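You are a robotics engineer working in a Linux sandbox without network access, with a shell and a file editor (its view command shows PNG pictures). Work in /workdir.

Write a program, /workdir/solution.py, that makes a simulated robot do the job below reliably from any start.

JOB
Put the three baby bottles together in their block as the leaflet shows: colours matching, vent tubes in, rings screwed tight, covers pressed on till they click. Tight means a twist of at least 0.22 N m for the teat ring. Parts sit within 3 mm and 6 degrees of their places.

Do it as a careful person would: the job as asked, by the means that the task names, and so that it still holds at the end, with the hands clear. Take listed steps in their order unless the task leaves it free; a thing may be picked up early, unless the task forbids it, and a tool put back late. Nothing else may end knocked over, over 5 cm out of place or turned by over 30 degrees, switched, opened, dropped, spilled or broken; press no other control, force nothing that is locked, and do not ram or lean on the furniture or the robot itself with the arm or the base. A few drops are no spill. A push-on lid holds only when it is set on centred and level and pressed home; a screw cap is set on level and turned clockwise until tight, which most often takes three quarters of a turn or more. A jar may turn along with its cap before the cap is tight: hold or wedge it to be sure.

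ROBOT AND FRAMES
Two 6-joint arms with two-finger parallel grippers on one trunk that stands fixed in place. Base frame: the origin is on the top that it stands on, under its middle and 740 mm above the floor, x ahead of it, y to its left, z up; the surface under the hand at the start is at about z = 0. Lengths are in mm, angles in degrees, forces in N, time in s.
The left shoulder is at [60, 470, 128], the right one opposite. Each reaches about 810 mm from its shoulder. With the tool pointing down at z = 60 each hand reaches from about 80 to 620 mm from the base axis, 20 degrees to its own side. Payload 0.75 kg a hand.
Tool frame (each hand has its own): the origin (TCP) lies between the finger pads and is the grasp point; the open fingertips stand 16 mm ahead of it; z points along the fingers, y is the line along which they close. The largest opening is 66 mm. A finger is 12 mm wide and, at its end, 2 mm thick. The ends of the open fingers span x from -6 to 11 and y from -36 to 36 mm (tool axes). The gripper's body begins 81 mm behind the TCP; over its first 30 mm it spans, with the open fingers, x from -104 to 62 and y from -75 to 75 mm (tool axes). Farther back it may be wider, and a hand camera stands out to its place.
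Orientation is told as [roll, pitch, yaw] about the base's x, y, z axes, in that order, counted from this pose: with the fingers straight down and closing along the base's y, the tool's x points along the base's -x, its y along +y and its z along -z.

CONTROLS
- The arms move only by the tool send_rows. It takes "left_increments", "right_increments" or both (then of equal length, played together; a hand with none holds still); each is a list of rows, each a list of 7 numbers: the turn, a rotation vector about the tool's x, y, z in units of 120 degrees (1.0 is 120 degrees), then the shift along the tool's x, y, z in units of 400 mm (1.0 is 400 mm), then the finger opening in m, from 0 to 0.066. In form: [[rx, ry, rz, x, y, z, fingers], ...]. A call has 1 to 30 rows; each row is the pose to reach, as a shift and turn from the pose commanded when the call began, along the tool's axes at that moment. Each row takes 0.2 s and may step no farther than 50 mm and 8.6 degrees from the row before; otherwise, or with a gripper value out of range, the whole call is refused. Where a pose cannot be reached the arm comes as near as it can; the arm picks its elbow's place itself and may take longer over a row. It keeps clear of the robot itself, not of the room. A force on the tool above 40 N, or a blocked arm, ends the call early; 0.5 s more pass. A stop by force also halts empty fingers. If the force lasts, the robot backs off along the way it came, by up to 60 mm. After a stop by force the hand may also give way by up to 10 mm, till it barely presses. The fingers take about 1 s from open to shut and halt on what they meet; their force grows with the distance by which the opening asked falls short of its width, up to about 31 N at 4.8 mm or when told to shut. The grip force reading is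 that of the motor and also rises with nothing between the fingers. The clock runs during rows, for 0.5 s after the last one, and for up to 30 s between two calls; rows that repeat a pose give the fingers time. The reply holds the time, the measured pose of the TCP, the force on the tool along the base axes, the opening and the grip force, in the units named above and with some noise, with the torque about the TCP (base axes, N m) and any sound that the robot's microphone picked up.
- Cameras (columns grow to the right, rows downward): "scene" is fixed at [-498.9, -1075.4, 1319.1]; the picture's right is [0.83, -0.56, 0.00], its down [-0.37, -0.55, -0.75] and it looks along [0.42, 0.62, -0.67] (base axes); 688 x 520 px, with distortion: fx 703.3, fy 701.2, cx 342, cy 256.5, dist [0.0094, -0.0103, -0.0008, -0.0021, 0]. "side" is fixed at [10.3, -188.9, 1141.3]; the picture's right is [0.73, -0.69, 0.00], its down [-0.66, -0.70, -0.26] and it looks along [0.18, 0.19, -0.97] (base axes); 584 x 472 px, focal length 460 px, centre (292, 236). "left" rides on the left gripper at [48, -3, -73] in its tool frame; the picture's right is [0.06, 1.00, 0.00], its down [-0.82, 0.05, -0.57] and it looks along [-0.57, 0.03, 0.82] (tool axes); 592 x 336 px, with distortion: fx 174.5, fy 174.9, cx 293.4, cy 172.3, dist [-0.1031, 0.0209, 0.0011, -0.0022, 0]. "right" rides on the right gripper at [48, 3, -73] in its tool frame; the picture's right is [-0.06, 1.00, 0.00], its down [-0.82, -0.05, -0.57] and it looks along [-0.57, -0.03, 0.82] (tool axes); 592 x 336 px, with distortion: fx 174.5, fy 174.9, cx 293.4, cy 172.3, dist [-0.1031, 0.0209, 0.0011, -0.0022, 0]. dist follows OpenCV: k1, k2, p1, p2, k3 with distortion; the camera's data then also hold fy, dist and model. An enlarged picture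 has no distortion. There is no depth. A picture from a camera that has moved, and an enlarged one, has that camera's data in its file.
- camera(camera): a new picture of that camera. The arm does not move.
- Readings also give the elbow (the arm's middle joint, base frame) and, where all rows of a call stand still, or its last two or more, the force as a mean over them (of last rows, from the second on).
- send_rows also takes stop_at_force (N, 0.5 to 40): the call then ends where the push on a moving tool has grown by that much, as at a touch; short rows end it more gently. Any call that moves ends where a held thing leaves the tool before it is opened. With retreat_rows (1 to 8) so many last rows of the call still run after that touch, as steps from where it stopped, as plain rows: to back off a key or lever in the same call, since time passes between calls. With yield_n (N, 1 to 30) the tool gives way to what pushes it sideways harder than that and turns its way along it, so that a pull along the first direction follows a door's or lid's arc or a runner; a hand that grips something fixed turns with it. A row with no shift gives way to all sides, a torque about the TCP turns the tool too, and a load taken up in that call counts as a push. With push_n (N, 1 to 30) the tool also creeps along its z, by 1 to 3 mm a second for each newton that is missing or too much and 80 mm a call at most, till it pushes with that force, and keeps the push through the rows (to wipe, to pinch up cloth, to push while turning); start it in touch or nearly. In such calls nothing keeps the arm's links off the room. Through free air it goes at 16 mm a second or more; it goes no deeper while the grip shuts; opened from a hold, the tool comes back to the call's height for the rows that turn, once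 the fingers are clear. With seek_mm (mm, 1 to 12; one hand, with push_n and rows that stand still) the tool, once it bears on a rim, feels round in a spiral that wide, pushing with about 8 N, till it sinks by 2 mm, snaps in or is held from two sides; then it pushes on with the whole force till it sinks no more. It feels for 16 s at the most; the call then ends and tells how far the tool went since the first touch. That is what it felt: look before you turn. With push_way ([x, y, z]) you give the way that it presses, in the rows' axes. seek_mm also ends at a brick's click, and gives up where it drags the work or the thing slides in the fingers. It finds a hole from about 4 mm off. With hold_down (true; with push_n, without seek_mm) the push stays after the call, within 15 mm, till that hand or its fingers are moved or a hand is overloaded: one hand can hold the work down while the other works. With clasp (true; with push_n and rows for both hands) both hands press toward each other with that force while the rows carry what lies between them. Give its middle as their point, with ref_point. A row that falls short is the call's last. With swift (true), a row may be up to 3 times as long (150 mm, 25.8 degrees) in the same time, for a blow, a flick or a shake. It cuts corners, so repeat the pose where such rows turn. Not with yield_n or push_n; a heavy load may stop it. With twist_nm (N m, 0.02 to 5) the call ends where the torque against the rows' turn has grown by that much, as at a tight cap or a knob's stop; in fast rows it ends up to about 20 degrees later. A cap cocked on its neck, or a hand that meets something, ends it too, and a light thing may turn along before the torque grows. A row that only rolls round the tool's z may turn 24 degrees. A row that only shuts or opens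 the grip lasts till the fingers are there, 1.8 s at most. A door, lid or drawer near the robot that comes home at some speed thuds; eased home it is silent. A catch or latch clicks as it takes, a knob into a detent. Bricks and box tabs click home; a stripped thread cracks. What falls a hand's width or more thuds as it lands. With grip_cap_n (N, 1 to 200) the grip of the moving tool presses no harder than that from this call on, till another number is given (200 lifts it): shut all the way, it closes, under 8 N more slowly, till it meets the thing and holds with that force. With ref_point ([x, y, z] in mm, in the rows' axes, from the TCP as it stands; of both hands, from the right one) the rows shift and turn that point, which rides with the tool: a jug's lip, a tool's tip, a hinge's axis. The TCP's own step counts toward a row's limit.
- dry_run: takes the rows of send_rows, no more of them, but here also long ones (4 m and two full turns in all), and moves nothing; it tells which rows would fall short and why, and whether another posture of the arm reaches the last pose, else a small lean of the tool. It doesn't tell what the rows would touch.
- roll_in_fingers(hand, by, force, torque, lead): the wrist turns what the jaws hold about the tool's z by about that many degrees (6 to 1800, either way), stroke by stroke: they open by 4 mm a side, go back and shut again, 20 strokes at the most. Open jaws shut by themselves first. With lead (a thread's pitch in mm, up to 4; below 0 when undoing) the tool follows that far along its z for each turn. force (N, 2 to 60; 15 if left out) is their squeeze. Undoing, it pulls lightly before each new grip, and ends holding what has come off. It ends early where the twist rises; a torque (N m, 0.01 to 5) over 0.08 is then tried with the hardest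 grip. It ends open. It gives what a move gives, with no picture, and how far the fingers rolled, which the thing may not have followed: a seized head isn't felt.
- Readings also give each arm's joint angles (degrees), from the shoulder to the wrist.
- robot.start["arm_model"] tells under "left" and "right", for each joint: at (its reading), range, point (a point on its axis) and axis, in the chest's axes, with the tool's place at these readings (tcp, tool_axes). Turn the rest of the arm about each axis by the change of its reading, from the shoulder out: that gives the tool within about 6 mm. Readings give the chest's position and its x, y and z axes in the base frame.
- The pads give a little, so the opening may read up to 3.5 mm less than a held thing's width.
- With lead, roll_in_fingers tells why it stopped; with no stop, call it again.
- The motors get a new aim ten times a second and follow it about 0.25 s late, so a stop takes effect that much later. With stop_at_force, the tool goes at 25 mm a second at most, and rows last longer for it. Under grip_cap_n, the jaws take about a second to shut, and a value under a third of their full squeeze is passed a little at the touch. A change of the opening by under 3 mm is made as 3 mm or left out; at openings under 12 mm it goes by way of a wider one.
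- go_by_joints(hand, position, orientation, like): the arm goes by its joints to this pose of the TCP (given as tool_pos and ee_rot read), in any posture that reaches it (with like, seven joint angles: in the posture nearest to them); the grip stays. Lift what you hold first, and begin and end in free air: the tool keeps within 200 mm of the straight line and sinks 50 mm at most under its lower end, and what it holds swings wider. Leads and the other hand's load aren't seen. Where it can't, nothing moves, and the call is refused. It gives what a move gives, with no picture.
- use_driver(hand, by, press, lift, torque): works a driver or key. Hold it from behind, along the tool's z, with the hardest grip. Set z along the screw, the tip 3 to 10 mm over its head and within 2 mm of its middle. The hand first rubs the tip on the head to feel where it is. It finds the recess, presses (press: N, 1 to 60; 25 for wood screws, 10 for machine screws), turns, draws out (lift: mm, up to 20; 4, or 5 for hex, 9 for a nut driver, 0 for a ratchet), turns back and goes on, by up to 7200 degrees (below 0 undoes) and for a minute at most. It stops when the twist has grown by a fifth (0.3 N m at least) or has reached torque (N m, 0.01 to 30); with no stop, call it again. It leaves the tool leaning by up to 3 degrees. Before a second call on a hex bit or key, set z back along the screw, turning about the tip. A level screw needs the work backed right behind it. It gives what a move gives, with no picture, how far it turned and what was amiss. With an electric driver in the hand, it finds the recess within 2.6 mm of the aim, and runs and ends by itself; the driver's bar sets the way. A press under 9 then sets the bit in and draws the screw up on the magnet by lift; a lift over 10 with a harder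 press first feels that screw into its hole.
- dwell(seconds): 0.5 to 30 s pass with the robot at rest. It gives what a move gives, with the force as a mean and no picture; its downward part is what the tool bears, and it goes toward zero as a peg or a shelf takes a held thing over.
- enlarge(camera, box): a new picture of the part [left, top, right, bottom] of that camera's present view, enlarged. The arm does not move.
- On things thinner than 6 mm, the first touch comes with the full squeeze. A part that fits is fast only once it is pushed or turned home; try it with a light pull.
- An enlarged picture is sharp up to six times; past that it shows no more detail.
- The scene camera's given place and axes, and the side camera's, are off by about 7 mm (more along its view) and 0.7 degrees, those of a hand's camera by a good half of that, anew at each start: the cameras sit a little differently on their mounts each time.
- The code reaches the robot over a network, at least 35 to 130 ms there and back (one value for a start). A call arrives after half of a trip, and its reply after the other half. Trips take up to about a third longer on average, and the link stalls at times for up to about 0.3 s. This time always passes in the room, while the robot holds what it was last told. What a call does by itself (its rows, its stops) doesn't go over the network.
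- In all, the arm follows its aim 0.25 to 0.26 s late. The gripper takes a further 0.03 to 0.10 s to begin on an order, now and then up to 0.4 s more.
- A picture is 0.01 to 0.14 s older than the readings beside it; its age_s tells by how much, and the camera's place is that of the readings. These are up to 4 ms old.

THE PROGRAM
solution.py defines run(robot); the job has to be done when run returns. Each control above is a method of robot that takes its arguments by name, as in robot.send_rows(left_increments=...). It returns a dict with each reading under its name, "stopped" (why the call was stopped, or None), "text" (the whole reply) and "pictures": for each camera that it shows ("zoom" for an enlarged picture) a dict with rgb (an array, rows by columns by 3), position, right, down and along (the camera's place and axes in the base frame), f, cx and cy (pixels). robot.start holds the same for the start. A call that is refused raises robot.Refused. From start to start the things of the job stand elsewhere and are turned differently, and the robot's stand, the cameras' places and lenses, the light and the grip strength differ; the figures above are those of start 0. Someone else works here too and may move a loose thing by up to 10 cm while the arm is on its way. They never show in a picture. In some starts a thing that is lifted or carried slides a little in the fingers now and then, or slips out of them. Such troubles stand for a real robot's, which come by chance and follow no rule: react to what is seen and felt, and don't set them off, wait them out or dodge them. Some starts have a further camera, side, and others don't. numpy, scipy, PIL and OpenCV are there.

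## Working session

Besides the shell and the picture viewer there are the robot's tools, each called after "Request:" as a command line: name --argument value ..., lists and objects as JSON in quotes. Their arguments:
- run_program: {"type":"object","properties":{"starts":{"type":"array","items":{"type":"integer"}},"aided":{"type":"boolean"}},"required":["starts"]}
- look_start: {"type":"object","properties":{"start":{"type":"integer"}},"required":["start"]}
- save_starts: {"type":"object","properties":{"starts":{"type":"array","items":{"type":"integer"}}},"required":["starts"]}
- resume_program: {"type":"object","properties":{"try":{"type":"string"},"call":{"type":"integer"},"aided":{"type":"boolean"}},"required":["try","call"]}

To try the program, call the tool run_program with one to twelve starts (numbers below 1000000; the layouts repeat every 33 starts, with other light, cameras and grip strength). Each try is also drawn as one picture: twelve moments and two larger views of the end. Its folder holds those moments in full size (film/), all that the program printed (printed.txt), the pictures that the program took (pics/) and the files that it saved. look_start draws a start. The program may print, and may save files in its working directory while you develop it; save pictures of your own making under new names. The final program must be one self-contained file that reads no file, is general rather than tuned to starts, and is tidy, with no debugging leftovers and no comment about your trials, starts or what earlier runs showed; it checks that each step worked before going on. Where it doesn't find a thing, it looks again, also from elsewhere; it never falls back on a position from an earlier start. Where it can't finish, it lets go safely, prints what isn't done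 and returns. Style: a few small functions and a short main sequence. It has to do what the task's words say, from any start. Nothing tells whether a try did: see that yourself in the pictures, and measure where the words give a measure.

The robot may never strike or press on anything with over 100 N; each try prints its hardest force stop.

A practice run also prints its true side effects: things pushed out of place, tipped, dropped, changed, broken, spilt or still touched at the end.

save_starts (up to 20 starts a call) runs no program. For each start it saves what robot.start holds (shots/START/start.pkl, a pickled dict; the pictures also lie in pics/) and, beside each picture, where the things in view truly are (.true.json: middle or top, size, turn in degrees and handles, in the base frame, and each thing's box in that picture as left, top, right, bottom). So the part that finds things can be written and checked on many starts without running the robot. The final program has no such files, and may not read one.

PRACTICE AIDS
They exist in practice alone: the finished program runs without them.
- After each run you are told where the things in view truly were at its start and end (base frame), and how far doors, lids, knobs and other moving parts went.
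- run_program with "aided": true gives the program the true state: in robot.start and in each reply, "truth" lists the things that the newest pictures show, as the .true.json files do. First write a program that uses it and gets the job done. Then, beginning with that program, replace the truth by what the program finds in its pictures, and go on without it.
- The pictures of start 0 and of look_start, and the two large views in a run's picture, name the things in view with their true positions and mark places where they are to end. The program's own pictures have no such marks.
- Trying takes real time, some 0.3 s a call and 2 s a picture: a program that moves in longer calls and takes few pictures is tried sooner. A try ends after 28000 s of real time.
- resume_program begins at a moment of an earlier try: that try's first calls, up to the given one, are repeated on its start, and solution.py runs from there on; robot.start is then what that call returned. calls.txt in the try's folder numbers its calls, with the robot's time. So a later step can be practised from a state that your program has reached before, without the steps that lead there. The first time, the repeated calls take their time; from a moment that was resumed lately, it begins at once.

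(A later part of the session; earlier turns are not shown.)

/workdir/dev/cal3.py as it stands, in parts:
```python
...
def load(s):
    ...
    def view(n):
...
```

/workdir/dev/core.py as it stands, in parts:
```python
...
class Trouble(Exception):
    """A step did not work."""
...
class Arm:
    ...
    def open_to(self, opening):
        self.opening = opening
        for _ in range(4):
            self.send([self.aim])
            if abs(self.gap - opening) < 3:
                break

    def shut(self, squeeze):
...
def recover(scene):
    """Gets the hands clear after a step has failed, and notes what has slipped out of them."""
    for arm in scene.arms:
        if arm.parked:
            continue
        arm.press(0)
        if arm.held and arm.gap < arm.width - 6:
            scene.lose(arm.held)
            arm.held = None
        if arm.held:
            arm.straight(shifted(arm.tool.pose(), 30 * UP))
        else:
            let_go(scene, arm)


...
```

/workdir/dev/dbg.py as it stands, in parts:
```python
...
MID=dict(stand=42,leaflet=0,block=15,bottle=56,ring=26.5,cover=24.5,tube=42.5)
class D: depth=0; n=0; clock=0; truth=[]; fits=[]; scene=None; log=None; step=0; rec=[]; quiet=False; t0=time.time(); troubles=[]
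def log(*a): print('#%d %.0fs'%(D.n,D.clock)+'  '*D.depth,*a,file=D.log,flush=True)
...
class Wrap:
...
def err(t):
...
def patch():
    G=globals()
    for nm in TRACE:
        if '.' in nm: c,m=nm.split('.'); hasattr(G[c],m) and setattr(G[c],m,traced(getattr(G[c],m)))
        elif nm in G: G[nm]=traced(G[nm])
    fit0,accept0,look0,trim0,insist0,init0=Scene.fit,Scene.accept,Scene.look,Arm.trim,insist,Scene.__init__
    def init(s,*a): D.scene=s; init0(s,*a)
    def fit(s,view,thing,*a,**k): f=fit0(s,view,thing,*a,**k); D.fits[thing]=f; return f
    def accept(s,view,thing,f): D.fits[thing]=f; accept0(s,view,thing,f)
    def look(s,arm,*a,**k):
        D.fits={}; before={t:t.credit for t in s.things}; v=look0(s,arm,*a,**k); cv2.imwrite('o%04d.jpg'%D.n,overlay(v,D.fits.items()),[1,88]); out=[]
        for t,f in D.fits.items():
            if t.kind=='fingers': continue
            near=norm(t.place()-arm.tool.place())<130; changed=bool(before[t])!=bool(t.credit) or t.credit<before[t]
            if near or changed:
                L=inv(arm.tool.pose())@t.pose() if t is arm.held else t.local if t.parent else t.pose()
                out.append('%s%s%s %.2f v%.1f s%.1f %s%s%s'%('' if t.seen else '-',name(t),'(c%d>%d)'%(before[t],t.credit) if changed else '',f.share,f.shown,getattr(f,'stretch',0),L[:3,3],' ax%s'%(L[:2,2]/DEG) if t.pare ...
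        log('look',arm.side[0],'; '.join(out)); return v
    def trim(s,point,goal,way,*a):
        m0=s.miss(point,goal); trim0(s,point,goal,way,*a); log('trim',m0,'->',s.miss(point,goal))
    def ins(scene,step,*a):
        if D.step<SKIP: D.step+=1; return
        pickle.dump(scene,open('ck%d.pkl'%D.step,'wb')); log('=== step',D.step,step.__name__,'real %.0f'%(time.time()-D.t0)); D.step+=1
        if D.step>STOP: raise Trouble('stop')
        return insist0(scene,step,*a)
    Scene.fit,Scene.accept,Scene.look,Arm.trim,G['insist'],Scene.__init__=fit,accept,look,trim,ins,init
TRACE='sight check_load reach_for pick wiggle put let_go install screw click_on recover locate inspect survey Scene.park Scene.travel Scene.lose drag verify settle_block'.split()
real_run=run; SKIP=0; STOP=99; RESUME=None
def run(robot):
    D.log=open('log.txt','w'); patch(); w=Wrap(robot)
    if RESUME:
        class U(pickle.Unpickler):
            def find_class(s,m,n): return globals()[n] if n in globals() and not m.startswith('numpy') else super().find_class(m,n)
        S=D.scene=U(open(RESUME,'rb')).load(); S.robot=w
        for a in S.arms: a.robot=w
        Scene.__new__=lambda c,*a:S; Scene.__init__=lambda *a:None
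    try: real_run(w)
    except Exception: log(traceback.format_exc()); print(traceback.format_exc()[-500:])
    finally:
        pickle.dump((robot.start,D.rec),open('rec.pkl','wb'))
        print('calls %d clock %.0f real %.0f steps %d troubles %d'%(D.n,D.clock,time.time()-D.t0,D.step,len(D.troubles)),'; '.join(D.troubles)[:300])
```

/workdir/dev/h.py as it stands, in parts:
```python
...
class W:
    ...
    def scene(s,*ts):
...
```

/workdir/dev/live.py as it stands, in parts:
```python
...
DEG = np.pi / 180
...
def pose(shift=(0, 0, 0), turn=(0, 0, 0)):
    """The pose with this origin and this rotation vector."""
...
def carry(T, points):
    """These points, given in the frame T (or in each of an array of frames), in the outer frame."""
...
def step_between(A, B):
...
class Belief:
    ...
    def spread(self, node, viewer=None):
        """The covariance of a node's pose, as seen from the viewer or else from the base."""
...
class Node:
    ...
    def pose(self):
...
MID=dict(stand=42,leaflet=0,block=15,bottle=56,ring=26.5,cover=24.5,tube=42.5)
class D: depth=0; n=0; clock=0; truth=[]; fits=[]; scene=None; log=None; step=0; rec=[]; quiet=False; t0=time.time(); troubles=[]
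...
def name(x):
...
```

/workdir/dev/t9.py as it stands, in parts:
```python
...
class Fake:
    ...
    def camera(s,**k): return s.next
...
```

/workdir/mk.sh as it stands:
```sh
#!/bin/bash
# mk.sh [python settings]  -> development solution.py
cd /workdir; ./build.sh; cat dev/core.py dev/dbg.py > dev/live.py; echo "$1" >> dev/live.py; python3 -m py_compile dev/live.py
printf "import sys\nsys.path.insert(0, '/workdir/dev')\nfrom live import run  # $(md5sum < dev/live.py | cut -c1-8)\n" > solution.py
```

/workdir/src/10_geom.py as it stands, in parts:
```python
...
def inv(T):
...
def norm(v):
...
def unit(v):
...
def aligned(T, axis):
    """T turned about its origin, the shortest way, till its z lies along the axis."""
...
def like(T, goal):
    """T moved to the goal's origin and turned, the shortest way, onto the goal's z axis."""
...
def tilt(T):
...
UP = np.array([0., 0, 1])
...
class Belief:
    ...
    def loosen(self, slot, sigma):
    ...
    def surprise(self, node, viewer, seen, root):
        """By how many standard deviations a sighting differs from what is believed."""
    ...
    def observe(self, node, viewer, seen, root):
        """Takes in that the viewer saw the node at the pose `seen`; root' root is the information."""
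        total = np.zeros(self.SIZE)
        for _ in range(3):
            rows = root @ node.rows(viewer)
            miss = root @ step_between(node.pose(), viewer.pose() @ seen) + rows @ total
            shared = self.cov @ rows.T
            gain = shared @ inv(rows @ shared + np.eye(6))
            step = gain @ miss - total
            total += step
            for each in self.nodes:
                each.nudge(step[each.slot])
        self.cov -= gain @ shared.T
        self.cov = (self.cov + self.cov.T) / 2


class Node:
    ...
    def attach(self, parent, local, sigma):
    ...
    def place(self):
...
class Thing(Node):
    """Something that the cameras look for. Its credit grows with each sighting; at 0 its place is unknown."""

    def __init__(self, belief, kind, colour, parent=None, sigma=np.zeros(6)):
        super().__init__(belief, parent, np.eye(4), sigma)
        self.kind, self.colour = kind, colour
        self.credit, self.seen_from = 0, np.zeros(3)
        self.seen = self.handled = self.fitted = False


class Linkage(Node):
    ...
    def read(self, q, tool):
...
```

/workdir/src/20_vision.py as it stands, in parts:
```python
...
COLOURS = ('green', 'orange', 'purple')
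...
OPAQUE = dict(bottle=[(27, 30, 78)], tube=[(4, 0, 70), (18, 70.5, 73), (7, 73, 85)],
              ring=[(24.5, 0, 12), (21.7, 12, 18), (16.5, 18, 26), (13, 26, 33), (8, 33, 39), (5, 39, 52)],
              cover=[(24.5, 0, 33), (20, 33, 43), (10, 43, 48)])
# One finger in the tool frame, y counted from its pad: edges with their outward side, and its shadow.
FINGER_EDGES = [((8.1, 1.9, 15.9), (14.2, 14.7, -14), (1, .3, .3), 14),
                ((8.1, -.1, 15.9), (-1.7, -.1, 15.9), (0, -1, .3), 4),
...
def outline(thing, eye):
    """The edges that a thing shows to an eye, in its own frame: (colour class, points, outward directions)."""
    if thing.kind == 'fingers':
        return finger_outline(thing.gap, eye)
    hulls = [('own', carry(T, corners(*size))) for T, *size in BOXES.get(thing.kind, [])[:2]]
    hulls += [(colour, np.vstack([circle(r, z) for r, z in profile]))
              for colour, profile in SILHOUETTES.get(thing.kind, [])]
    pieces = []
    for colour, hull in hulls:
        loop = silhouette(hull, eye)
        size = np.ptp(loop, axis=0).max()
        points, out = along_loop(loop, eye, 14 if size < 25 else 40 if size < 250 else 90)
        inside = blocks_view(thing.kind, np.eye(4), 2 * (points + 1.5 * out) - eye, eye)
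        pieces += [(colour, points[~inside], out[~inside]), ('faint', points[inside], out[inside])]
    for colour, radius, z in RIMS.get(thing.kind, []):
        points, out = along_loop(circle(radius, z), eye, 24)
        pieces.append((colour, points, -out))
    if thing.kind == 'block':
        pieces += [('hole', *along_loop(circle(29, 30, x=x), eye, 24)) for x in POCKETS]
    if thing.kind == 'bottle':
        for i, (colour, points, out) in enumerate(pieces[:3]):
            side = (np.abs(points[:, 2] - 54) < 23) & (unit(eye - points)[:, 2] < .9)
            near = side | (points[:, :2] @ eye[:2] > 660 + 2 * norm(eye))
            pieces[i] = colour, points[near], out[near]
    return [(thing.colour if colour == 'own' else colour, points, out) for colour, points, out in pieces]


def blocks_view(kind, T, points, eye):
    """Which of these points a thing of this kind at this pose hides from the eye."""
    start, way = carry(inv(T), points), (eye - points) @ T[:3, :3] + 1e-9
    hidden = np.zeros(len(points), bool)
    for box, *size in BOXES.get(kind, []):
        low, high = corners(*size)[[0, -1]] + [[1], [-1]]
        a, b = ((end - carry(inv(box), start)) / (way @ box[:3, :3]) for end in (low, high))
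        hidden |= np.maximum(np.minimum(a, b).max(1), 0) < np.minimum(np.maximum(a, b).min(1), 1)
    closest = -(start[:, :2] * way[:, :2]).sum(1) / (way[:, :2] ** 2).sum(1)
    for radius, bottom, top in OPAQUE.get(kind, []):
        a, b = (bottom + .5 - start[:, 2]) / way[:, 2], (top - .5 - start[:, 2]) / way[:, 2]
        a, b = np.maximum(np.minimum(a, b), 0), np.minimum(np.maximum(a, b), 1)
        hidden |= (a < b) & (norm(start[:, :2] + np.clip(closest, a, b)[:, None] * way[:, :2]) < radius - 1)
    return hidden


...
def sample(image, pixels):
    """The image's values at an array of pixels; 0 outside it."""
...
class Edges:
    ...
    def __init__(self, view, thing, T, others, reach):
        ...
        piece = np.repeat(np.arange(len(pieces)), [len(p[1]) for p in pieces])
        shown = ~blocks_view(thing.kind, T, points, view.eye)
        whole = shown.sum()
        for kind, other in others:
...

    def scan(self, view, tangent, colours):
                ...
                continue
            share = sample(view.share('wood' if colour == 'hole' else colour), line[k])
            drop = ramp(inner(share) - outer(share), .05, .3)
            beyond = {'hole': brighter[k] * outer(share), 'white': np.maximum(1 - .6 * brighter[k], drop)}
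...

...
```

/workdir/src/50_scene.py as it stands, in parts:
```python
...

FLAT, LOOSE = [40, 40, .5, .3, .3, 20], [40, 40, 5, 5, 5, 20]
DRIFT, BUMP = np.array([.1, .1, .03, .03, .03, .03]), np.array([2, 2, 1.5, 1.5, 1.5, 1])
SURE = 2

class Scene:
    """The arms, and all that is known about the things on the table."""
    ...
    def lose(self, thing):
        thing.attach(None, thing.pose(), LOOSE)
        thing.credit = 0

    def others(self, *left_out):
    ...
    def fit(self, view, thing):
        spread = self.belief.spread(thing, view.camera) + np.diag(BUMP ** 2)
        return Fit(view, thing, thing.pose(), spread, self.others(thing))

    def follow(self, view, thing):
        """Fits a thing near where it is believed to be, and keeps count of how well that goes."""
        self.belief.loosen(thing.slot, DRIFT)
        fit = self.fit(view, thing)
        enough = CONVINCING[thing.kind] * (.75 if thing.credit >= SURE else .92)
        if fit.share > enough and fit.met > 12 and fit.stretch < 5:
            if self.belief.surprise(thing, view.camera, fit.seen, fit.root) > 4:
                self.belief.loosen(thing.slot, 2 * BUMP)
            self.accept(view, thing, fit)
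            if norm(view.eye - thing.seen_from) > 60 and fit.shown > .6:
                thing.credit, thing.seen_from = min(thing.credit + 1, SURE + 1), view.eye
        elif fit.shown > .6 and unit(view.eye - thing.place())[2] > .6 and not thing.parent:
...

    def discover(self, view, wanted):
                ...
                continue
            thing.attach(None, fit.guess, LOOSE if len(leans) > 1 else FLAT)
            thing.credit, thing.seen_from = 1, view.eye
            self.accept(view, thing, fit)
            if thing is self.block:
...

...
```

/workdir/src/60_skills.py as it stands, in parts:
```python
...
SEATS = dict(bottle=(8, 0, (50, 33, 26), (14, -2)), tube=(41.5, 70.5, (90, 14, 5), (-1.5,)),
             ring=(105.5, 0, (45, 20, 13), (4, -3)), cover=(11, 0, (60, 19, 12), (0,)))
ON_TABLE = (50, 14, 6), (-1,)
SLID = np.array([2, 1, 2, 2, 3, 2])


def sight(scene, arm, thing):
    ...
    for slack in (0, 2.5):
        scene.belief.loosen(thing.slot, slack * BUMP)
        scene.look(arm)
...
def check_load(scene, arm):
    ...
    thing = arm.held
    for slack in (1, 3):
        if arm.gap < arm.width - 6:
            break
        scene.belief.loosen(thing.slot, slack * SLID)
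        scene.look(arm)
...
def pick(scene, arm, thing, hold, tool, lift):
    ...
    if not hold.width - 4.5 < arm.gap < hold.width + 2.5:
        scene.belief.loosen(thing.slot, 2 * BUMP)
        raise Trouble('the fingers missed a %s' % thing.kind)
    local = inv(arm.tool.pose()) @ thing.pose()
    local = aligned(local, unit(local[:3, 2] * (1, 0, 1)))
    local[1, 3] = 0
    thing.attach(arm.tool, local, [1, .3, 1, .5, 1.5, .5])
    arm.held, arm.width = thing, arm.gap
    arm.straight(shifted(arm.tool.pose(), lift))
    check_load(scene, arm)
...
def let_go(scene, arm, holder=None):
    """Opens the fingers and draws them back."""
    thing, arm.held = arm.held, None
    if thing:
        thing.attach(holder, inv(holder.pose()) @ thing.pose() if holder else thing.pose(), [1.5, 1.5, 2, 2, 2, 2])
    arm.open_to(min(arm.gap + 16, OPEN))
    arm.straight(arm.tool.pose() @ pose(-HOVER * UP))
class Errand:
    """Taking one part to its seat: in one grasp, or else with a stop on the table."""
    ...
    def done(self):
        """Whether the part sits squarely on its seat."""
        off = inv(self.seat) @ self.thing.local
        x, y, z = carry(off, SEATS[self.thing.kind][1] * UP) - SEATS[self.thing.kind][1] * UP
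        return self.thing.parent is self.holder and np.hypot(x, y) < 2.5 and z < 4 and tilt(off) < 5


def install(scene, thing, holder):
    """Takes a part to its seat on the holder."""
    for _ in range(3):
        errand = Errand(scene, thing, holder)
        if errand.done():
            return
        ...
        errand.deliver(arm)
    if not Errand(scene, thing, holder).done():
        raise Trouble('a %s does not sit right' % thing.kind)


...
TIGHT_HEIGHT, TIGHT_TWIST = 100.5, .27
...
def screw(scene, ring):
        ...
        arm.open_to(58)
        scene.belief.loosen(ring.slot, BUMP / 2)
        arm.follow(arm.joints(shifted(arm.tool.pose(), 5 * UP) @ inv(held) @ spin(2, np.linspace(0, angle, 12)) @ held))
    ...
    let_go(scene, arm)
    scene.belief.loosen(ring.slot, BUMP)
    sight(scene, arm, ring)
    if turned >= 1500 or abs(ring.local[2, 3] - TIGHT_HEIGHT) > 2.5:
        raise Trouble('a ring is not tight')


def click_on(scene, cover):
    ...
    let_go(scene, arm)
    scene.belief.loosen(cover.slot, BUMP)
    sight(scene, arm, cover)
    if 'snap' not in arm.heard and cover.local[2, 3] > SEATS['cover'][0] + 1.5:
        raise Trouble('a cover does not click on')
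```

```bash
cd /workdir; sed -n '1,400p' runs/020_start2/log.txt | grep -v '> travel' | cut -c1-230 | awk '/=== step 0/,/=== step 1/' | tail -75 | head -70; echo ......; awk '/=== step 3/,/=== step 4/' runs/020_start2/log.txt | cut -c1-260
```

```text
#37 40s       look r 
#38 40s       look r 
#38 40s     > inspect [ 130. -290.    0.] 0
#39 46s         . r18 p[ 109.8 -359.   311.5] F[ 2 -1  3] Tz0.14 gap66.0  
#40 46s       look r ringG(c0>1) 0.68 v1.0 s2.4 [ 116.1 -251.     0. ] e[ 8 -1  0] t0/0; cover2(c0>1) 0.85 v1.0 s0.9 [ 160.5 -351.2   -0. ] e[ 9  2 -1] t0/0
#41 46s       look r 
#42 46s       look r 
#42 46s   > inspect [ 453.5 -155.     0. ] 115 270
#43 50s       . r15 p[ 492.6 -268.2  264.3] F[-12  -4  -6] Tz0.10 gap66.0  
#44 50s     look r 
#45 50s     look r 
#46 50s     look r 
#46 50s   > inspect [135.1 277.8   0. ] 115 270
#46 50s     > park right
#47 55s         . r18 p[ 258.7 -472.7  318.5] F[4 1 4] Tz0.16 gap66.0  
#48 58s       . l11 p[ 90.1 243.  270.5] F[ 1 -1  2] Tz-0.06 gap66.0  
#49 58s     look l 
#50 58s     look l 
#51 58s     look l 
#51 58s   > survey 70
#51 58s   > inspect [ 453.7 -154.2    0. ] -25 270
#51 58s     > park left
#52 61s         . l11 p[261.  459.8 319.7] F[ 0 -1 -4] Tz0.11 gap66.0  
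#53 64s       . r13 p[ 392.3 -173.2  268.5] F[-6 -6 -4] Tz0.09 gap66.0  
#54 64s     look r 
#55 64s     look r 
#56 64s     look r 
#56 64s   > survey -70
#56 64s > install bottleO block
#56 64s   > pick right bottleO [341.7 -91.9 111.9]t0 [ 0.  0. 55.]
#56 64s     > reach_for right bottleO [341.7 -91.9 111.9]t0 58
#57 68s         . r9 p[338.8 -99.4 172.5] F[ 1 -1  4] Tz-0.11 gap58.0  
#57 68s       > sight right bottleO
#58 68s         look r 
#59 69s       . r3 p[ 338.3 -100.1  132.4] F[0 0 3] Tz-0.03 gap58.0  
#59 69s       > sight right bottleO
#60 69s         look r 
#61 70s       . r2 p[337.4 -99.5 116.5] F[0 0 4] Tz-0.15 gap58.0  
#62 71s       . r1 p[336.9 -99.7 114.5] F[2 1 2] Tz0.03 gap58.0  
#63 72s       . r1 p[337.2 -99.6 114.1] F[-3 -5 -1] Tz-0.04 gap58.0  
#64 73s       . r1 p[337.9 -98.7 113.5] F[2 4 2] Tz-0.03 gap58.0  
#64 73s       trim [ 0.8 -0.2  1. ] -> [ 0.2 -0.9  4.1]
#65 74s       . r1 p[337.7 -99.4 110.3] F[2 3 3] Tz0.01 gap58.0  
#65 74s       trim [ 0.4 -0.2  0.4] -> [ 0.4 -0.2  0.4]
#66 76s     . r1 p[337.8 -99.3 113. ] F[0 0 6] Tz-0.01 gap34.2 {'grip_cap_n': 200} 
#67 77s     . r5 p[ 339.  -100.2  161.2] F[ 0  1 -4] Tz-0.06 gap34.2  
#67 77s     > check_load right
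#68 77s       look r bottleO 0.84 v0.7 s0.3 [  3.5   0.1 113.8] ax[-0.4 -0.1] e[ 8  3 -1] t1/1
#68 77s   > put right block [0. 0. 8.]t0 [189.3 -21.  122.4]t0
#69 80s       . r11 p[189.3 -28.  165.5] F[ 4 12  1] Tz0.07 gap34.2  
#69 80s     > check_load right
#70 80s       look r bottleO 0.91 v0.7 s0.1 [  3.5   0.2 113.9] ax[-0.4 -0.1] e[8 2 0] t1/1
#71 81s     . r1 p[188.4 -29.8 169.7] F[ 0  0 -4] Tz-0.06 gap34.2  
#71 81s     > check_load right
#72 81s       look r bottleO 0.91 v0.7 s0.1 [  3.5   0.3 113.9] ax[-0.4 -0.2] e[8 3 0] t1/1
#73 83s     . r3 p[189.6 -29.  155.1] F[0 1 2] Tz-0.06 gap34.2  
#73 83s     > check_load right
#74 83s       look r bottleO 0.93 v0.7 s0.0 [  3.4   0.3 113.9] ax[-0.3 -0.2] e[8 3 0] t1/1
#75 84s     . r1 p[189.8 -29.5 153.3] F[-1 -3  0] Tz-0.06 gap34.2  
#76 85s     . r1 p[190.5 -30.3 151.8] F[-2 -5  0] Tz-0.12 gap34.2  
#77 85s     . r1 p[191.2 -28.9 151.6] F[-2 -5  0] Tz-0.04 gap34.2  
#77 85s     trim [ 1.4 -1.  -1.4] -> [-1.   0.3  1.9]
#78 86s     . r1 p[191.7 -27.8 147.6] F[1 2 4] Tz0.05 gap34.2  
#79 87s     . r1 p[190.2 -29.1 146.9] F[-1 -1  1] Tz0.05 gap34.2  
#80 88s     . r1 p[190.  -29.3 146.7] F[ 0 -1  2] Tz0.01 gap34.2  
#81 89s     . r1 p[190.1 -28.9 146.6] F[0 0 2] Tz-0.03 gap34.2  
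#81 89s     trim [-1.9 -1.5 -1.1] -> [ 0.6  0.1 -0.2]
#82 90s     . r2 p[190.8 -28.8 134.2] F[0 0 3] Tz0.02 gap34.2  
#83 91s     . r2 p[190.5 -29.2 121.1] F[ 0  4 10] Tz-0.19 gap34.2  
#83 91s     > let_go right block
......
#144 154s === step 3 fit_tube real 342
#144 154s > locate 
#144 154s   > survey 0
#144 154s > install tube2 bottleP
#144 154s   > pick left tube2 [156.4 388.7 102.6]t13 [ 0.  0. 55.]
#144 154s     > reach_for left tube2 [156.4 388.7 102.6]t13 27
#144 154s       > travel left [166.1 379.3 161.1]t13
#145 159s         . l15 p[155.4 377.  171.5] F[ 2 -2  2] Tz-0.02 gap26.8  
#145 159s       > sight left tube2
#146 159s         look l 
#147 160s       . l1 p[156.4 375.5 165.1] F[0 1 4] Tz-0.06 gap26.8  
#147 160s       > sight left tube2
#148 160s         look l 
#149 161s       . l3 p[148.7 378.9 127.5] F[ 0 -1  4] Tz0.04 gap26.8  
#149 161s       > sight left tube2
#150 161s         look l tube2 0.94 v0.9 s1.6 [150.8 395.   11.3]
#151 162s       . l2 p[146.4 381.9 112.4] F[-1 -2  2] Tz0.10 gap26.8  
#152 163s       . l1 p[147.4 381.7 111.4] F[ 0 -2  3] Tz0.01 gap26.8  
#152 163s       trim [ 1.2 -0.6  0.7] -> [ 0.2 -0.4  1.7]
#153 164s       . l1 p[146.8 381.8 107.1] F[ 0 -2  3] Tz0.04 gap26.8  
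#153 164s       trim [-0.3  0.6 -0.8] -> [-0.3  0.6 -0.8]
#154 165s     . l1 p[146.7 382.2 106.4] F[-2 -1  3] Tz0.07 gap12.6 {'grip_cap_n': 18} 
#155 167s     . l4 p[145.6 383.8 161.2] F[-1  0 -4] Tz-0.05 gap12.6  
#155 167s     > check_load left
#156 167s       look l tube2 0.96 v0.5 s0.9 [-12.7  -0.   91.2] ax[11.6 -0.2] e[6 5 0] t2/1
#156 167s   > put left bottleP [ 0.   0.  41.5]t0 [168.9  60.7 143.2]t13
#156 167s     > travel left [168.9  60.7 233.2]t13
#157 170s       . l13 p[163.2  65.4 239.5] F[-4 10 -6] Tz0.13 gap12.6  
#157 170s     > check_load left
#158 170s       look l tube2 0.98 v0.5 s0.8 [-13.7  -0.   91.4] ax[12.4 -0.2] e[8 4 0] t1/2
#159 173s     . l9 p[162.7  64.2 159.8] F[  2 -11   2] Tz-0.01 gap12.6  
#159 173s     > check_load left
#160 173s       look l tube2 0.92 v0.5 s0.7 [-14.7   0.1  91.3] ax[13.1 -0.3] e[8 2 0] t1/1
#161 174s     . l1 p[161.9  68.  160.4] F[  2 -10   1] Tz0.06 gap12.6  
#162 174s     . l1 p[162.6  66.6 160. ] F[ 1 -4  0] Tz0.05 gap12.6  
#163 175s     . l1 p[163.2  64.4 159.6] F[ 2 -8  1] Tz0.10 gap12.6  
#163 175s     trim [-0.7  4.   3.6] -> [-0.6  1.3  2.8]
#164 176s     . l1 p[162.9  65.  153.5] F[  2 -10   1] Tz0.06 gap12.6  
#165 177s     . l1 p[162.3  66.1 153.6] F[ 1 -5 -1] Tz0.08 gap12.6  
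#166 178s     . l1 p[162.4  66.1 153.7] F[ 2 -8  0] Tz0.06 gap12.6  
#167 179s     . l1 p[162.7  65.  152.6] F[  3 -11   1] Tz-0.07 gap12.6  
#167 179s     trim [-0.3  0.6 -0.1] -> [-0.1  0.6  0.8]
#168 179s     . l1 p[163.   64.9 148.3] F[ 3 -9  1] Tz-0.03 gap12.6  
#168 179s     > let_go left bottleP
#169 180s       . l1 p[162.8  65.2 147.3] F[ 1 -9  2] Tz0.07 gap28.8  
#170 182s       . l4 p[166.6  54.6 207.2] F[-4 11 -5] Tz0.02 gap28.8  
#170 182s     > sight left tube2
#171 182s       look l 
#171 182s === step 4 fit_tube real 384
```

```bash
cd /workdir; cat dev/mont.py; cd runs/020_start2; python3 ../../dev/mont.py 2 888 o0158.jpg o0160.jpg o0171.jpg o0150.jpg
```

```text
import sys,cv2,numpy as np
cols=int(sys.argv[1]); W=int(sys.argv[2]); ims=[]
for f in sys.argv[3:]:
    im=cv2.imread(f); im=cv2.resize(im,(W,int(im.shape[0]*W/im.shape[1])),interpolation=cv2.INTER_AREA); cv2.putText(im,f.split('/')[-1][:-4],(3,12),0,.4,(0,255,0),1); ims.append(im)
rows=[]
for i in range(0,len(ims),cols):
    r=ims[i:i+cols]; h=max(x.shape[0] for x in r); r=[np.pad(x,((0,h-x.shape[0]),(0,0),(0,0))) for x in r]; r+=[r[0]*0]*(cols-len(r)); rows.append(np.hstack(r))
cv2.imwrite('/workdir/v/a.png',np.vstack(rows))
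```

View /workdir/v/a.png

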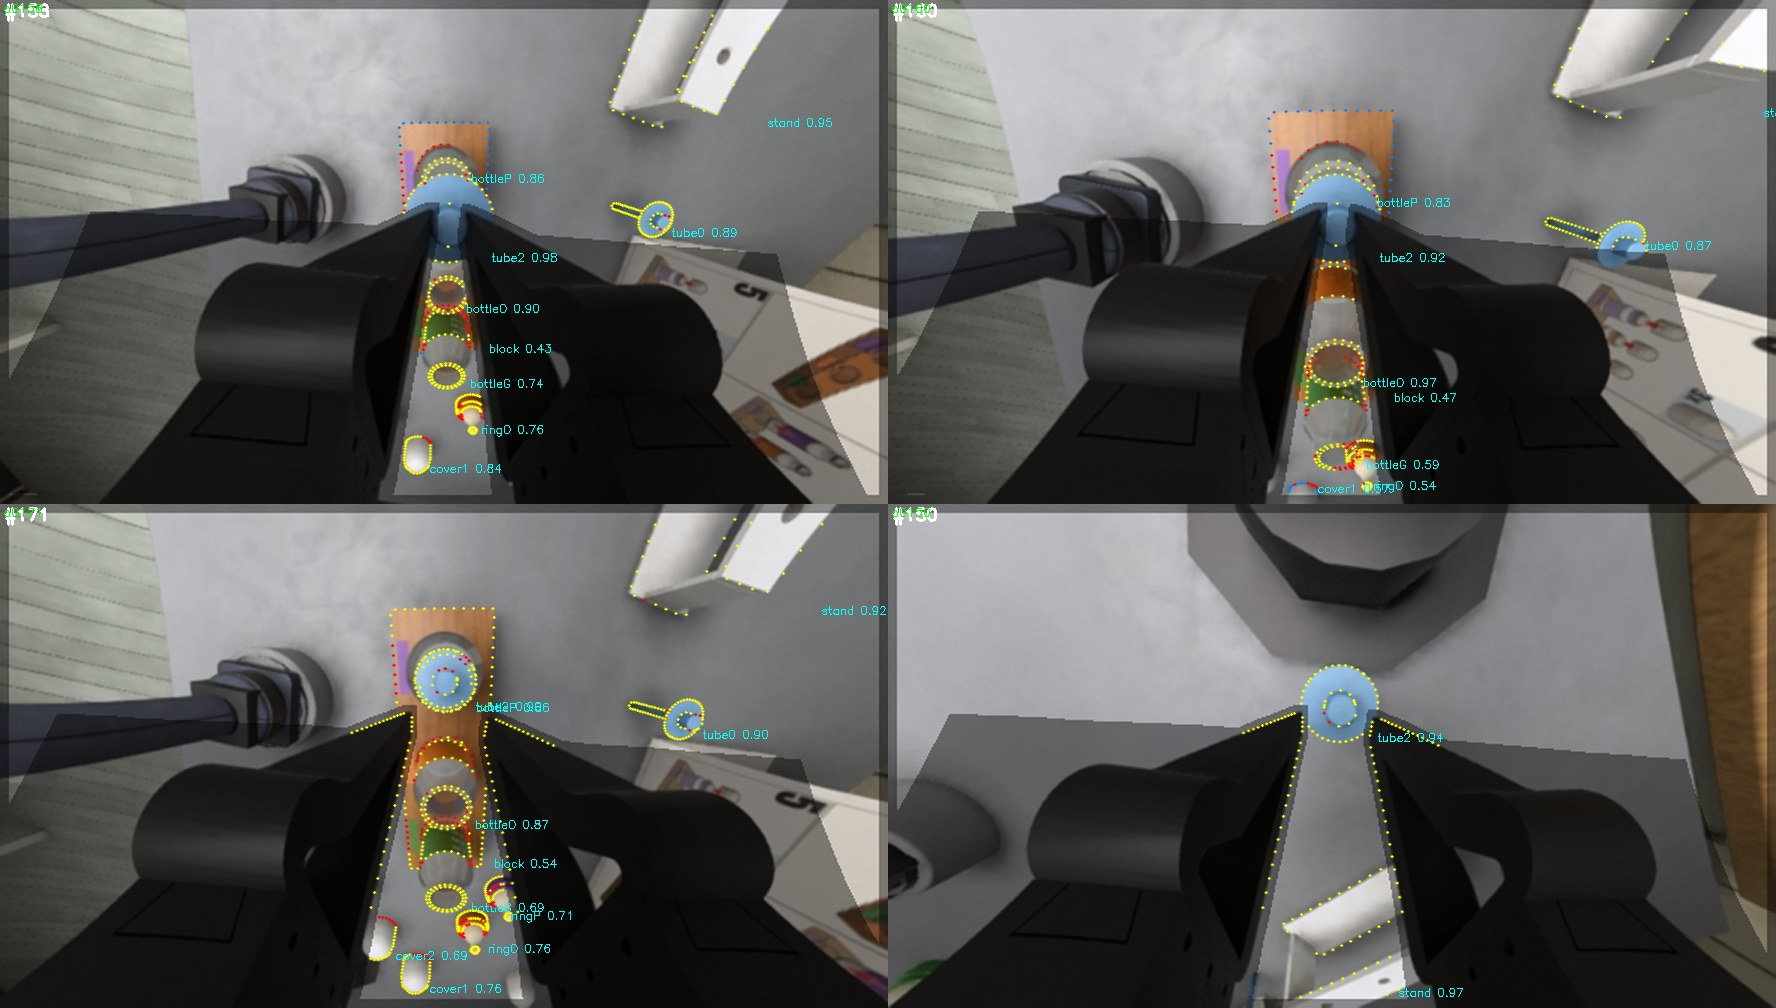

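```bash
cd /workdir; python3 - <<'E'
import sys; sys.path.insert(0,'dev')
from live import *
for s in (0,2):
    S=D.scene=pickle.load(open(f'runs/020_start{s}/ck4.pkl','rb'))
    st,rec=pickle.load(open(f'runs/020_start{s}/rec.pkl','rb'))
    for t in S.things:
        if t.parent or t is S.block: print(name(t),t.local[:3,3],t.local[:2,2]/DEG,carry(t.pose(),(0,0,MID[t.kind])),np.sqrt(np.diag(S.belief.spread(t,t.parent))))
    print([ (t['name'][:8],t['centre'],t['tilt']) for t in [r for r in rec if r[0]=='camera'][-1][2]['truth'] if 'vent' in t['name']])
    for a in S.arms: print(a.side,'cam',step_between(a.mount,a.camera.local),'joint',a.linkage.errors,'sh',step_between(a.origin,a.shoulder.local))
E
cd runs/020_start2; ls pics | tail -4; python3 - <<'E'
import cv2,numpy as np
ims=[cv2.resize(cv2.imread('pics/%03d_left.png'%n)[70:200,230:360],None,fx=4.5,fy=4.5,interpolation=cv2.INTER_CUBIC) for n in (158,160,171)]
cv2.imwrite('/workdir/v/a.png',np.hstack(ims))
E
```

```text
block [164.1 150.7  -0.7] [ 1.4 -0.4] [164.5 150.6  14.3] [2.9 2.2 0.4 0.2 0.2 0.3]
bottleG [-96.   -2.6  13.1] [2.6 2.4] [142.8  59.7  68.3] [3.1 3.1 2.4 1.6 1.6 2.8]
bottleO [ 0.6 -0.8  8.8] [-0.2  1. ] [165.7 150.7  64.1] [0.7 0.6 0.6 0.3 0.4 1.9]
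bottleP [95.3  0.5  8.7] [0.3 0.9] [188.2 243.1  64.1] [0.8 0.7 0.4 0.4 0.4 1.9]
tube0 [-0.8  0.4 41.1] [ 0.7 -0.3] [142.8  60.7  95.9] [1.2 1.3 1.9 1.  1.  2. ]
[('vented b', [187.0, 241.0, 64.0], 0), ('vent tub', [140.0, 60.0, 93.0], 0), ('vented b', [164.0, 148.0, 64.0], 0), ('vent tub', [504.0, 371.0, 43.0], 0), ('vented b', [139.0, 57.0, 64.0], 0), ('vent tub', [193.0, 452.0, 12.0], 78)]
left cam [-3.2 -2.6  2.6 -0.1 -0.2 -0.2] joint [-0.1  0.9 -0.6  1.7  0.9  2.7  0.  -0.2 -0.2  0.  -0.   0. ] sh [-0.6  0.1  2.   0.3 -0.  -0. ]
right cam [-8.  -4.7  7.4 -0.  -0.7  0.2] joint [ 0.1  0.1 -0.   1.  -1.1  3.1  0.   0.1 -0.2 -0.  -0.1  0. ] sh [0.4 0.1 0.4 0.2 0.3 0. ]
block [187.1 -24.2   0.2] [1.1 0.2] [187.4 -24.2  15.2] [2.8 2.2 0.6 0.2 0.3 0.3]
bottleG [-98.8  -1.5   3.2] [-1.2  1.7] [ 213.2 -120.9   59.2] [1.3 2.7 2.5 1.3 0.7 3.4]
bottleO [0.6 0.3 8.4] [-0.   0.3] [187.7 -23.6  64.6] [0.6 0.7 0.4 0.4 0.3 1.9]
bottleP [91.4 -4.3 11.3] [-0.3  2.6] [167.4  64.7  67.5] [2.8 3.  2.4 1.6 1.5 2.8]
tube2 [-2.6  0.2 41.2] [ 2.3 -0.1] [166.8  63.4  95.1] [1.2 1.2 1.9 1.  1.  2. ]
[('vented b', [158.0, 65.0, 64.0], 0), ('vent tub', [159.0, 61.0, 93.0], 0), ('vented b', [181.0, -26.0, 64.0], 0), ('vent tub', [376.0, 80.0, 43.0], 0), ('vented b', [204.0, -119.0, 64.0], 0), ('vent tub', [323.0, 427.0, 43.0], 0)]
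left cam [ 0.4 -2.4 -1.3  0.1  0.1 -0.5] joint [-1.1 -0.2  0.7  3.9 -3.  -2.8  0.   0.3 -0.3 -0.1 -0.6  0. ] sh [-2.7  1.7  0.2  0.  -0.4 -0. ]
right cam [-1.5 -0.2 -1.8  0.2  0.1 -0.1] joint [-0.7  0.2  0.2  2.9 -2.3 -4.7  0.   0.1 -0.4  0.3 -0.   0. ] sh [ 1.7 -1.3 -0.   0.3 -0.1  0. ]
185_left.json
185_left.png
197_left.json
197_left.png[ WARN:0@0.007] global loadsave.cpp:275 findDecoder imread_('pics/158_left.png'): can't open/read file: check file path/integrity
Traceback (most recent call last):
  File "<stdin>", line 2, in <module>
TypeError: 'NoneType' object is not subscriptable
```

View /workdir/v/a.png

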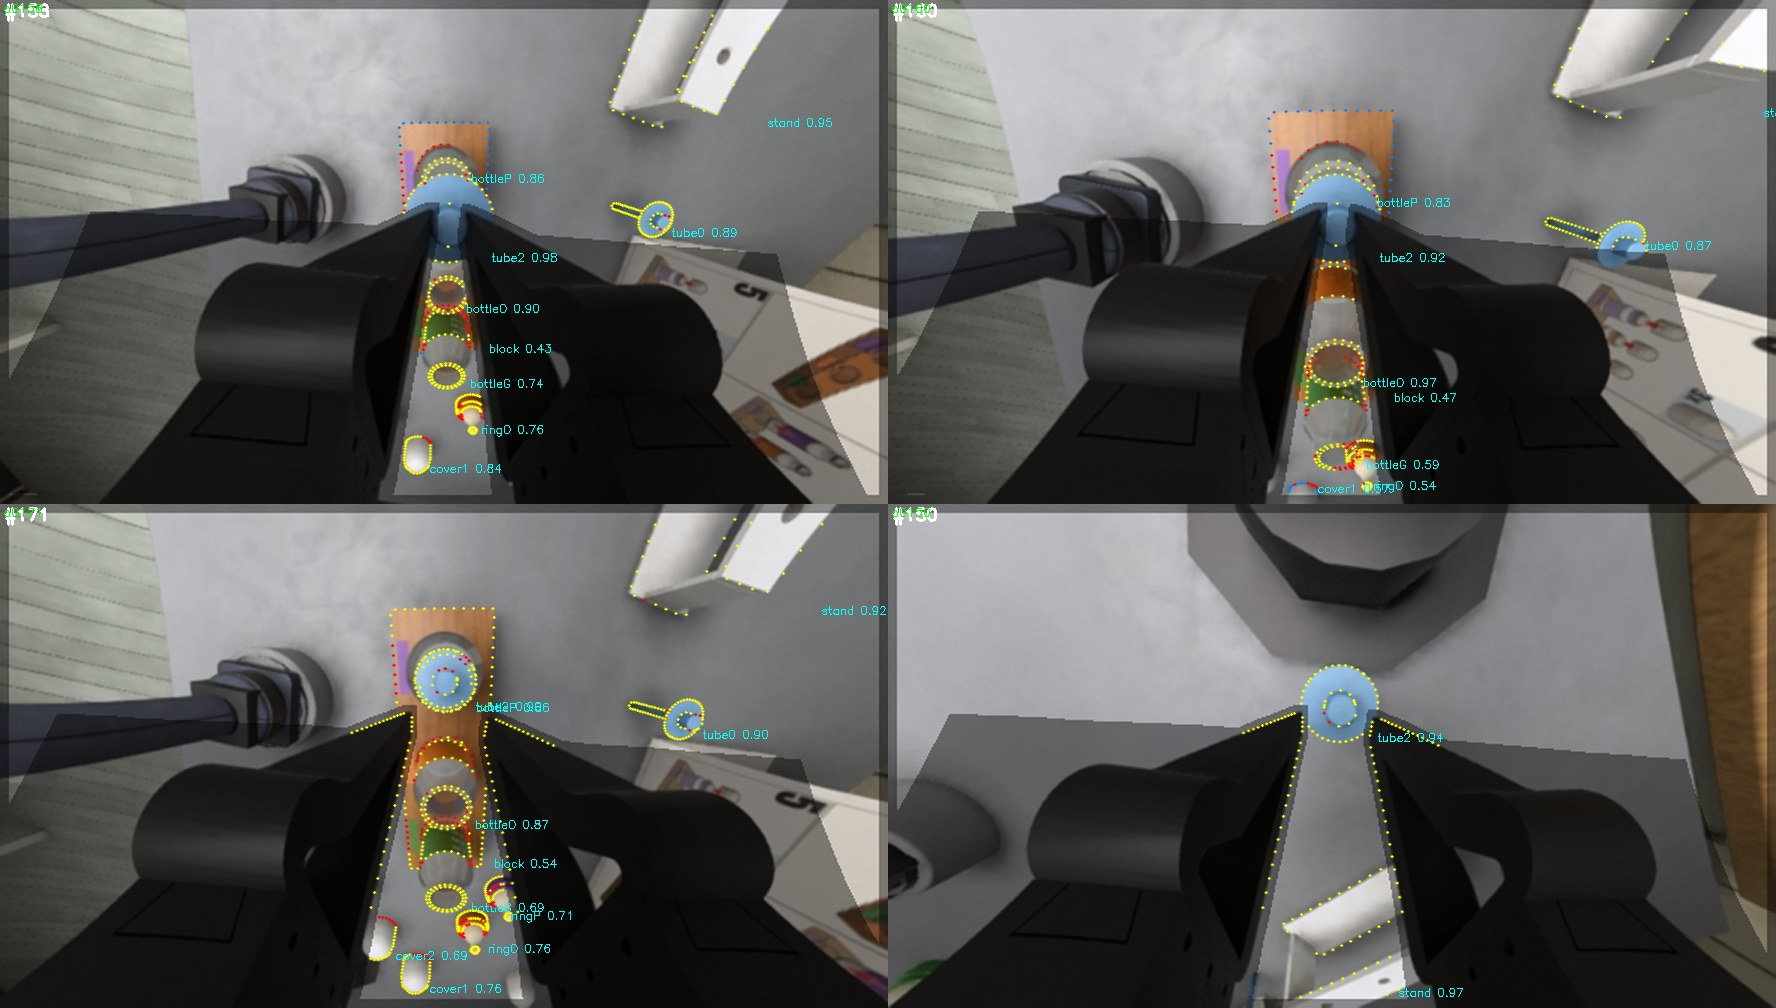

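```bash
cd /workdir; python3 - <<'E'
import re
def sub(p,*pairs):
    s=open(p).read()
    for a,b in pairs:
        assert a in s,(p,a)
        s=s.replace(a,b)
    open(p,'w').write(s)
sub('src/10_geom.py',
('''    """Something that the cameras look for. Its credit grows with each sighting; at 0 its place is unknown."""
''','''    """Something that the cameras look for.

    Its credit grows with each sighting; at 0 its place is unknown. Its play is how a bump can move it.
    """
'''),
("self.credit, self.seen_from = 0, np.zeros(3)","self.credit, self.seen_from, self.play = 0, np.zeros(3), np.zeros(6)"))
sub('src/20_vision.py',
('''              cover=[(24.5, 0, 33), (20, 33, 43), (10, 43, 48)])
''','''              cover=[(24.5, 0, 33), (20, 33, 43), (10, 43, 48)])
HAZY = dict(OPAQUE, bottle=[(28, 0, 95), (18.5, 95, 112)])
'''),
("def blocks_view(kind, T, points, eye):","def blocks_view(kind, T, points, eye, solids=HAZY):"),
("in OPAQUE.get(kind, []):","in solids.get(kind, []):"),
("2 * (points + 1.5 * out) - eye, eye)","2 * (points + 1.5 * out) - eye, eye, OPAQUE)"),
("shown = ~blocks_view(thing.kind, T, points, view.eye)","shown = ~blocks_view(thing.kind, T, points, view.eye, OPAQUE)"),
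('''            share = sample(view.share('wood' if colour == 'hole' else colour), line[k])
''','''            classes = ('wood', *COLOURS) if colour in ('wood', 'hole') else [colour]
            share = np.max([sample(view.share(each), line[k]) for each in classes], 0)
'''))
sub('src/50_scene.py',
('''FLAT, LOOSE = [40, 40, .5, .3, .3, 20], [40, 40, 5, 5, 5, 20]
DRIFT, BUMP = np.array([.1, .1, .03, .03, .03, .03]), np.array([2, 2, 1.5, 1.5, 1.5, 1])
''','''# The spread of a thing that has just been found, and the play of a thing, by how it rests.
FLAT, ANYHOW = [40, 40, .3, .1, .1, 20], [40, 40, 5, 5, 5, 20]
SLIDING, TUMBLING, SEATED = np.array([(2, 2, 0, 0, 0, 1), (2, 2, 1.5, 1.5, 1.5, 1), (.5, .5, 0, 0, 0, 0)])
GRIPPED = np.array([1.5, .5, 1.5, 1, 2.5, 1])
'''),
('''        thing.attach(None, thing.pose(), LOOSE)
        thing.credit = 0
''','''        thing.attach(None, thing.pose(), ANYHOW)
        thing.credit = 0

    def shake(self, thing, amount):
        self.belief.loosen(thing.slot, amount * thing.play)

    def grasp(self, arm, thing):
        """Notes that the fingers have shut on a part, which centres it between them."""
        local = inv(arm.tool.pose()) @ thing.pose()
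        local = aligned(local, unit(local[:3, 2] * (1, 0, 1)))
        local[1, 3] = 0
        thing.attach(arm.tool, local, [1, .3, 1, .5, 1.5, .5])
        arm.held, arm.width, thing.play = thing, arm.gap, GRIPPED

    def release(self, arm, holder):
        thing, arm.held = arm.held, None
        thing.attach(holder, inv(holder.pose()) @ thing.pose() if holder else thing.pose(), [1.5, 1.5, 2, 2, 2, 2])
        thing.play = TUMBLING

    def settle(self, thing, seat, slack):
        """Notes that a part rests level on its seat, about this near to its middle."""
        self.belief.observe(thing, thing.parent, like(thing.local, seat), np.diag([1 / slack] * 2 + [5, 8, 8, 0]))
        thing.play = SEATED
'''),
("np.diag(BUMP ** 2)","np.diag((thing.play + [.7, .7, .7, .3, .3, .3]) ** 2)"),
("        self.belief.loosen(thing.slot, DRIFT)\n","        self.shake(thing, .05)\n"),
('''            if self.belief.surprise(thing, view.camera, fit.seen, fit.root) > 4:
                self.belief.loosen(thing.slot, 2 * BUMP)
            self.accept(view, thing, fit)
''','''            if self.belief.surprise(thing, view.camera, fit.seen, fit.root) > 4:
                self.shake(thing, 2)
            fit.root /= max(self.belief.surprise(thing, view.camera, fit.seen, fit.root) / 3.5, 1) ** 2
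            self.accept(view, thing, fit)
'''),
('''            thing.attach(None, fit.guess, LOOSE if len(leans) > 1 else FLAT)
            thing.credit, thing.seen_from = 1, view.eye
''','''            thing.attach(None, fit.guess, ANYHOW if len(leans) > 1 else FLAT)
            thing.credit, thing.seen_from, thing.play = 1, view.eye, TUMBLING if len(leans) > 1 else SLIDING
'''))
sub('src/60_skills.py',
("SLID = np.array([2, 1, 2, 2, 3, 2])\n",""),
("scene.belief.loosen(thing.slot, slack * BUMP)","scene.shake(thing, slack)"),
("    for slack in (1, 3):","    for slack in (.5, 3):"),
("scene.belief.loosen(thing.slot, slack * SLID)","scene.shake(thing, slack)"),
("scene.belief.loosen(thing.slot, 2 * BUMP)","scene.shake(thing, 2)"),
('''    local = inv(arm.tool.pose()) @ thing.pose()
    local = aligned(local, unit(local[:3, 2] * (1, 0, 1)))
    local[1, 3] = 0
    thing.attach(arm.tool, local, [1, .3, 1, .5, 1.5, .5])
    arm.held, arm.width = thing, arm.gap
''','''    scene.grasp(arm, thing)
'''),
('''    thing, arm.held = arm.held, None
    if thing:
        thing.attach(holder, inv(holder.pose()) @ thing.pose() if holder else thing.pose(), [1.5, 1.5, 2, 2, 2, 2])
''','''    if arm.held:
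        scene.release(arm, holder)
'''),
("scene.belief.loosen(ring.slot, BUMP / 2)","scene.shake(ring, .5)"),
("scene.belief.loosen(ring.slot, BUMP)","scene.shake(ring, 1)"),
("scene.belief.loosen(cover.slot, BUMP)","scene.shake(cover, 1)"),
('''        raise Trouble('a ring is not tight')
''','''        raise Trouble('a ring is not tight')
    scene.settle(ring, pose(TIGHT_HEIGHT * UP), .4)
'''),
('''        raise Trouble('a cover does not click on')
''','''        raise Trouble('a cover does not click on')
    scene.settle(cover, pose(SEATS['cover'][0] * UP), .4)
'''),
('''    for _ in range(3):
        errand = Errand(scene, thing, holder)
        if errand.done():
            return
''','''    for _ in range(4):
        errand = Errand(scene, thing, holder)
        if errand.done():
            return
'''),
('''    if not Errand(scene, thing, holder).done():
        raise Trouble('a %s does not sit right' % thing.kind)
''','''    raise Trouble('a %s does not sit right' % thing.kind)
'''),
('''        """Whether the part sits squarely on its seat."""
        off = inv(self.seat) @ self.thing.local
        x, y, z = carry(off, SEATS[self.thing.kind][1] * UP) - SEATS[self.thing.kind][1] * UP
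        return self.thing.parent is self.holder and np.hypot(x, y) < 2.5 and z < 4 and tilt(off) < 5
''','''        """Whether the part sits squarely on its seat."""
        thing, mate = self.thing, SEATS[self.thing.kind][1] * UP
        if thing.parent is not self.holder:
            return False
        off = inv(self.seat) @ thing.local
        if (carry(off, mate) - mate)[2] > 4 or tilt(off) > 5:
            return False
        if thing.kind in ('bottle', 'tube'):
            self.scene.settle(thing, self.seat, 1.5 if thing.kind == 'bottle' else 20)
        return norm((thing.local - self.seat)[:2, 3]) < (1.8 if thing.kind == 'tube' else 4)
'''))
sub('dev/dbg.py',
("near=norm(t.place()-arm.tool.place())<130;","near=norm((t.place()-carry(arm.tool.pose(),(0,0,20)))[:2])<45 or t is arm.held;"),
("err(t) if t is arm.held or changed or norm(t.place()-arm.tool.place())<100 else ''","err(t)"),
("    Scene.fit,Scene.accept","""    def event(cls,m):
        f0=getattr(cls,m)
        def f(s,*a):
            code=lambda x:('T',D.scene.things.index(x)) if isinstance(x,Thing) else ('A',D.scene.arms.index(x)) if isinstance(x,Arm) else ('L',len(x)) if m=='look' and isinstance(x,list) and isinstance(x[0],Thing) else ('V',x)
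            top=not D.inside; D.inside+=1
            if top and hasattr(D.scene,'things'): D.events.append((D.n,m,[('A',D.scene.arms.index(s))] if cls is Arm else [code(x) for x in a]))
            try: return f0(s,*a)
            finally: D.inside-=1
        setattr(cls,m,f)
    Scene.fit,Scene.accept"""),
("TRACE='sight","""    event(Arm,'take')
    for m in 'look lose shake grasp release settle'.split(): event(Scene,m)
TRACE='sight"""),
("troubles=[]","troubles=[]; events=[]; inside=0"),
("pickle.dump((robot.start,D.rec),","pickle.dump((robot.start,D.rec,D.events),"))
E
./mk.sh ""
```

```text
(no output)
```

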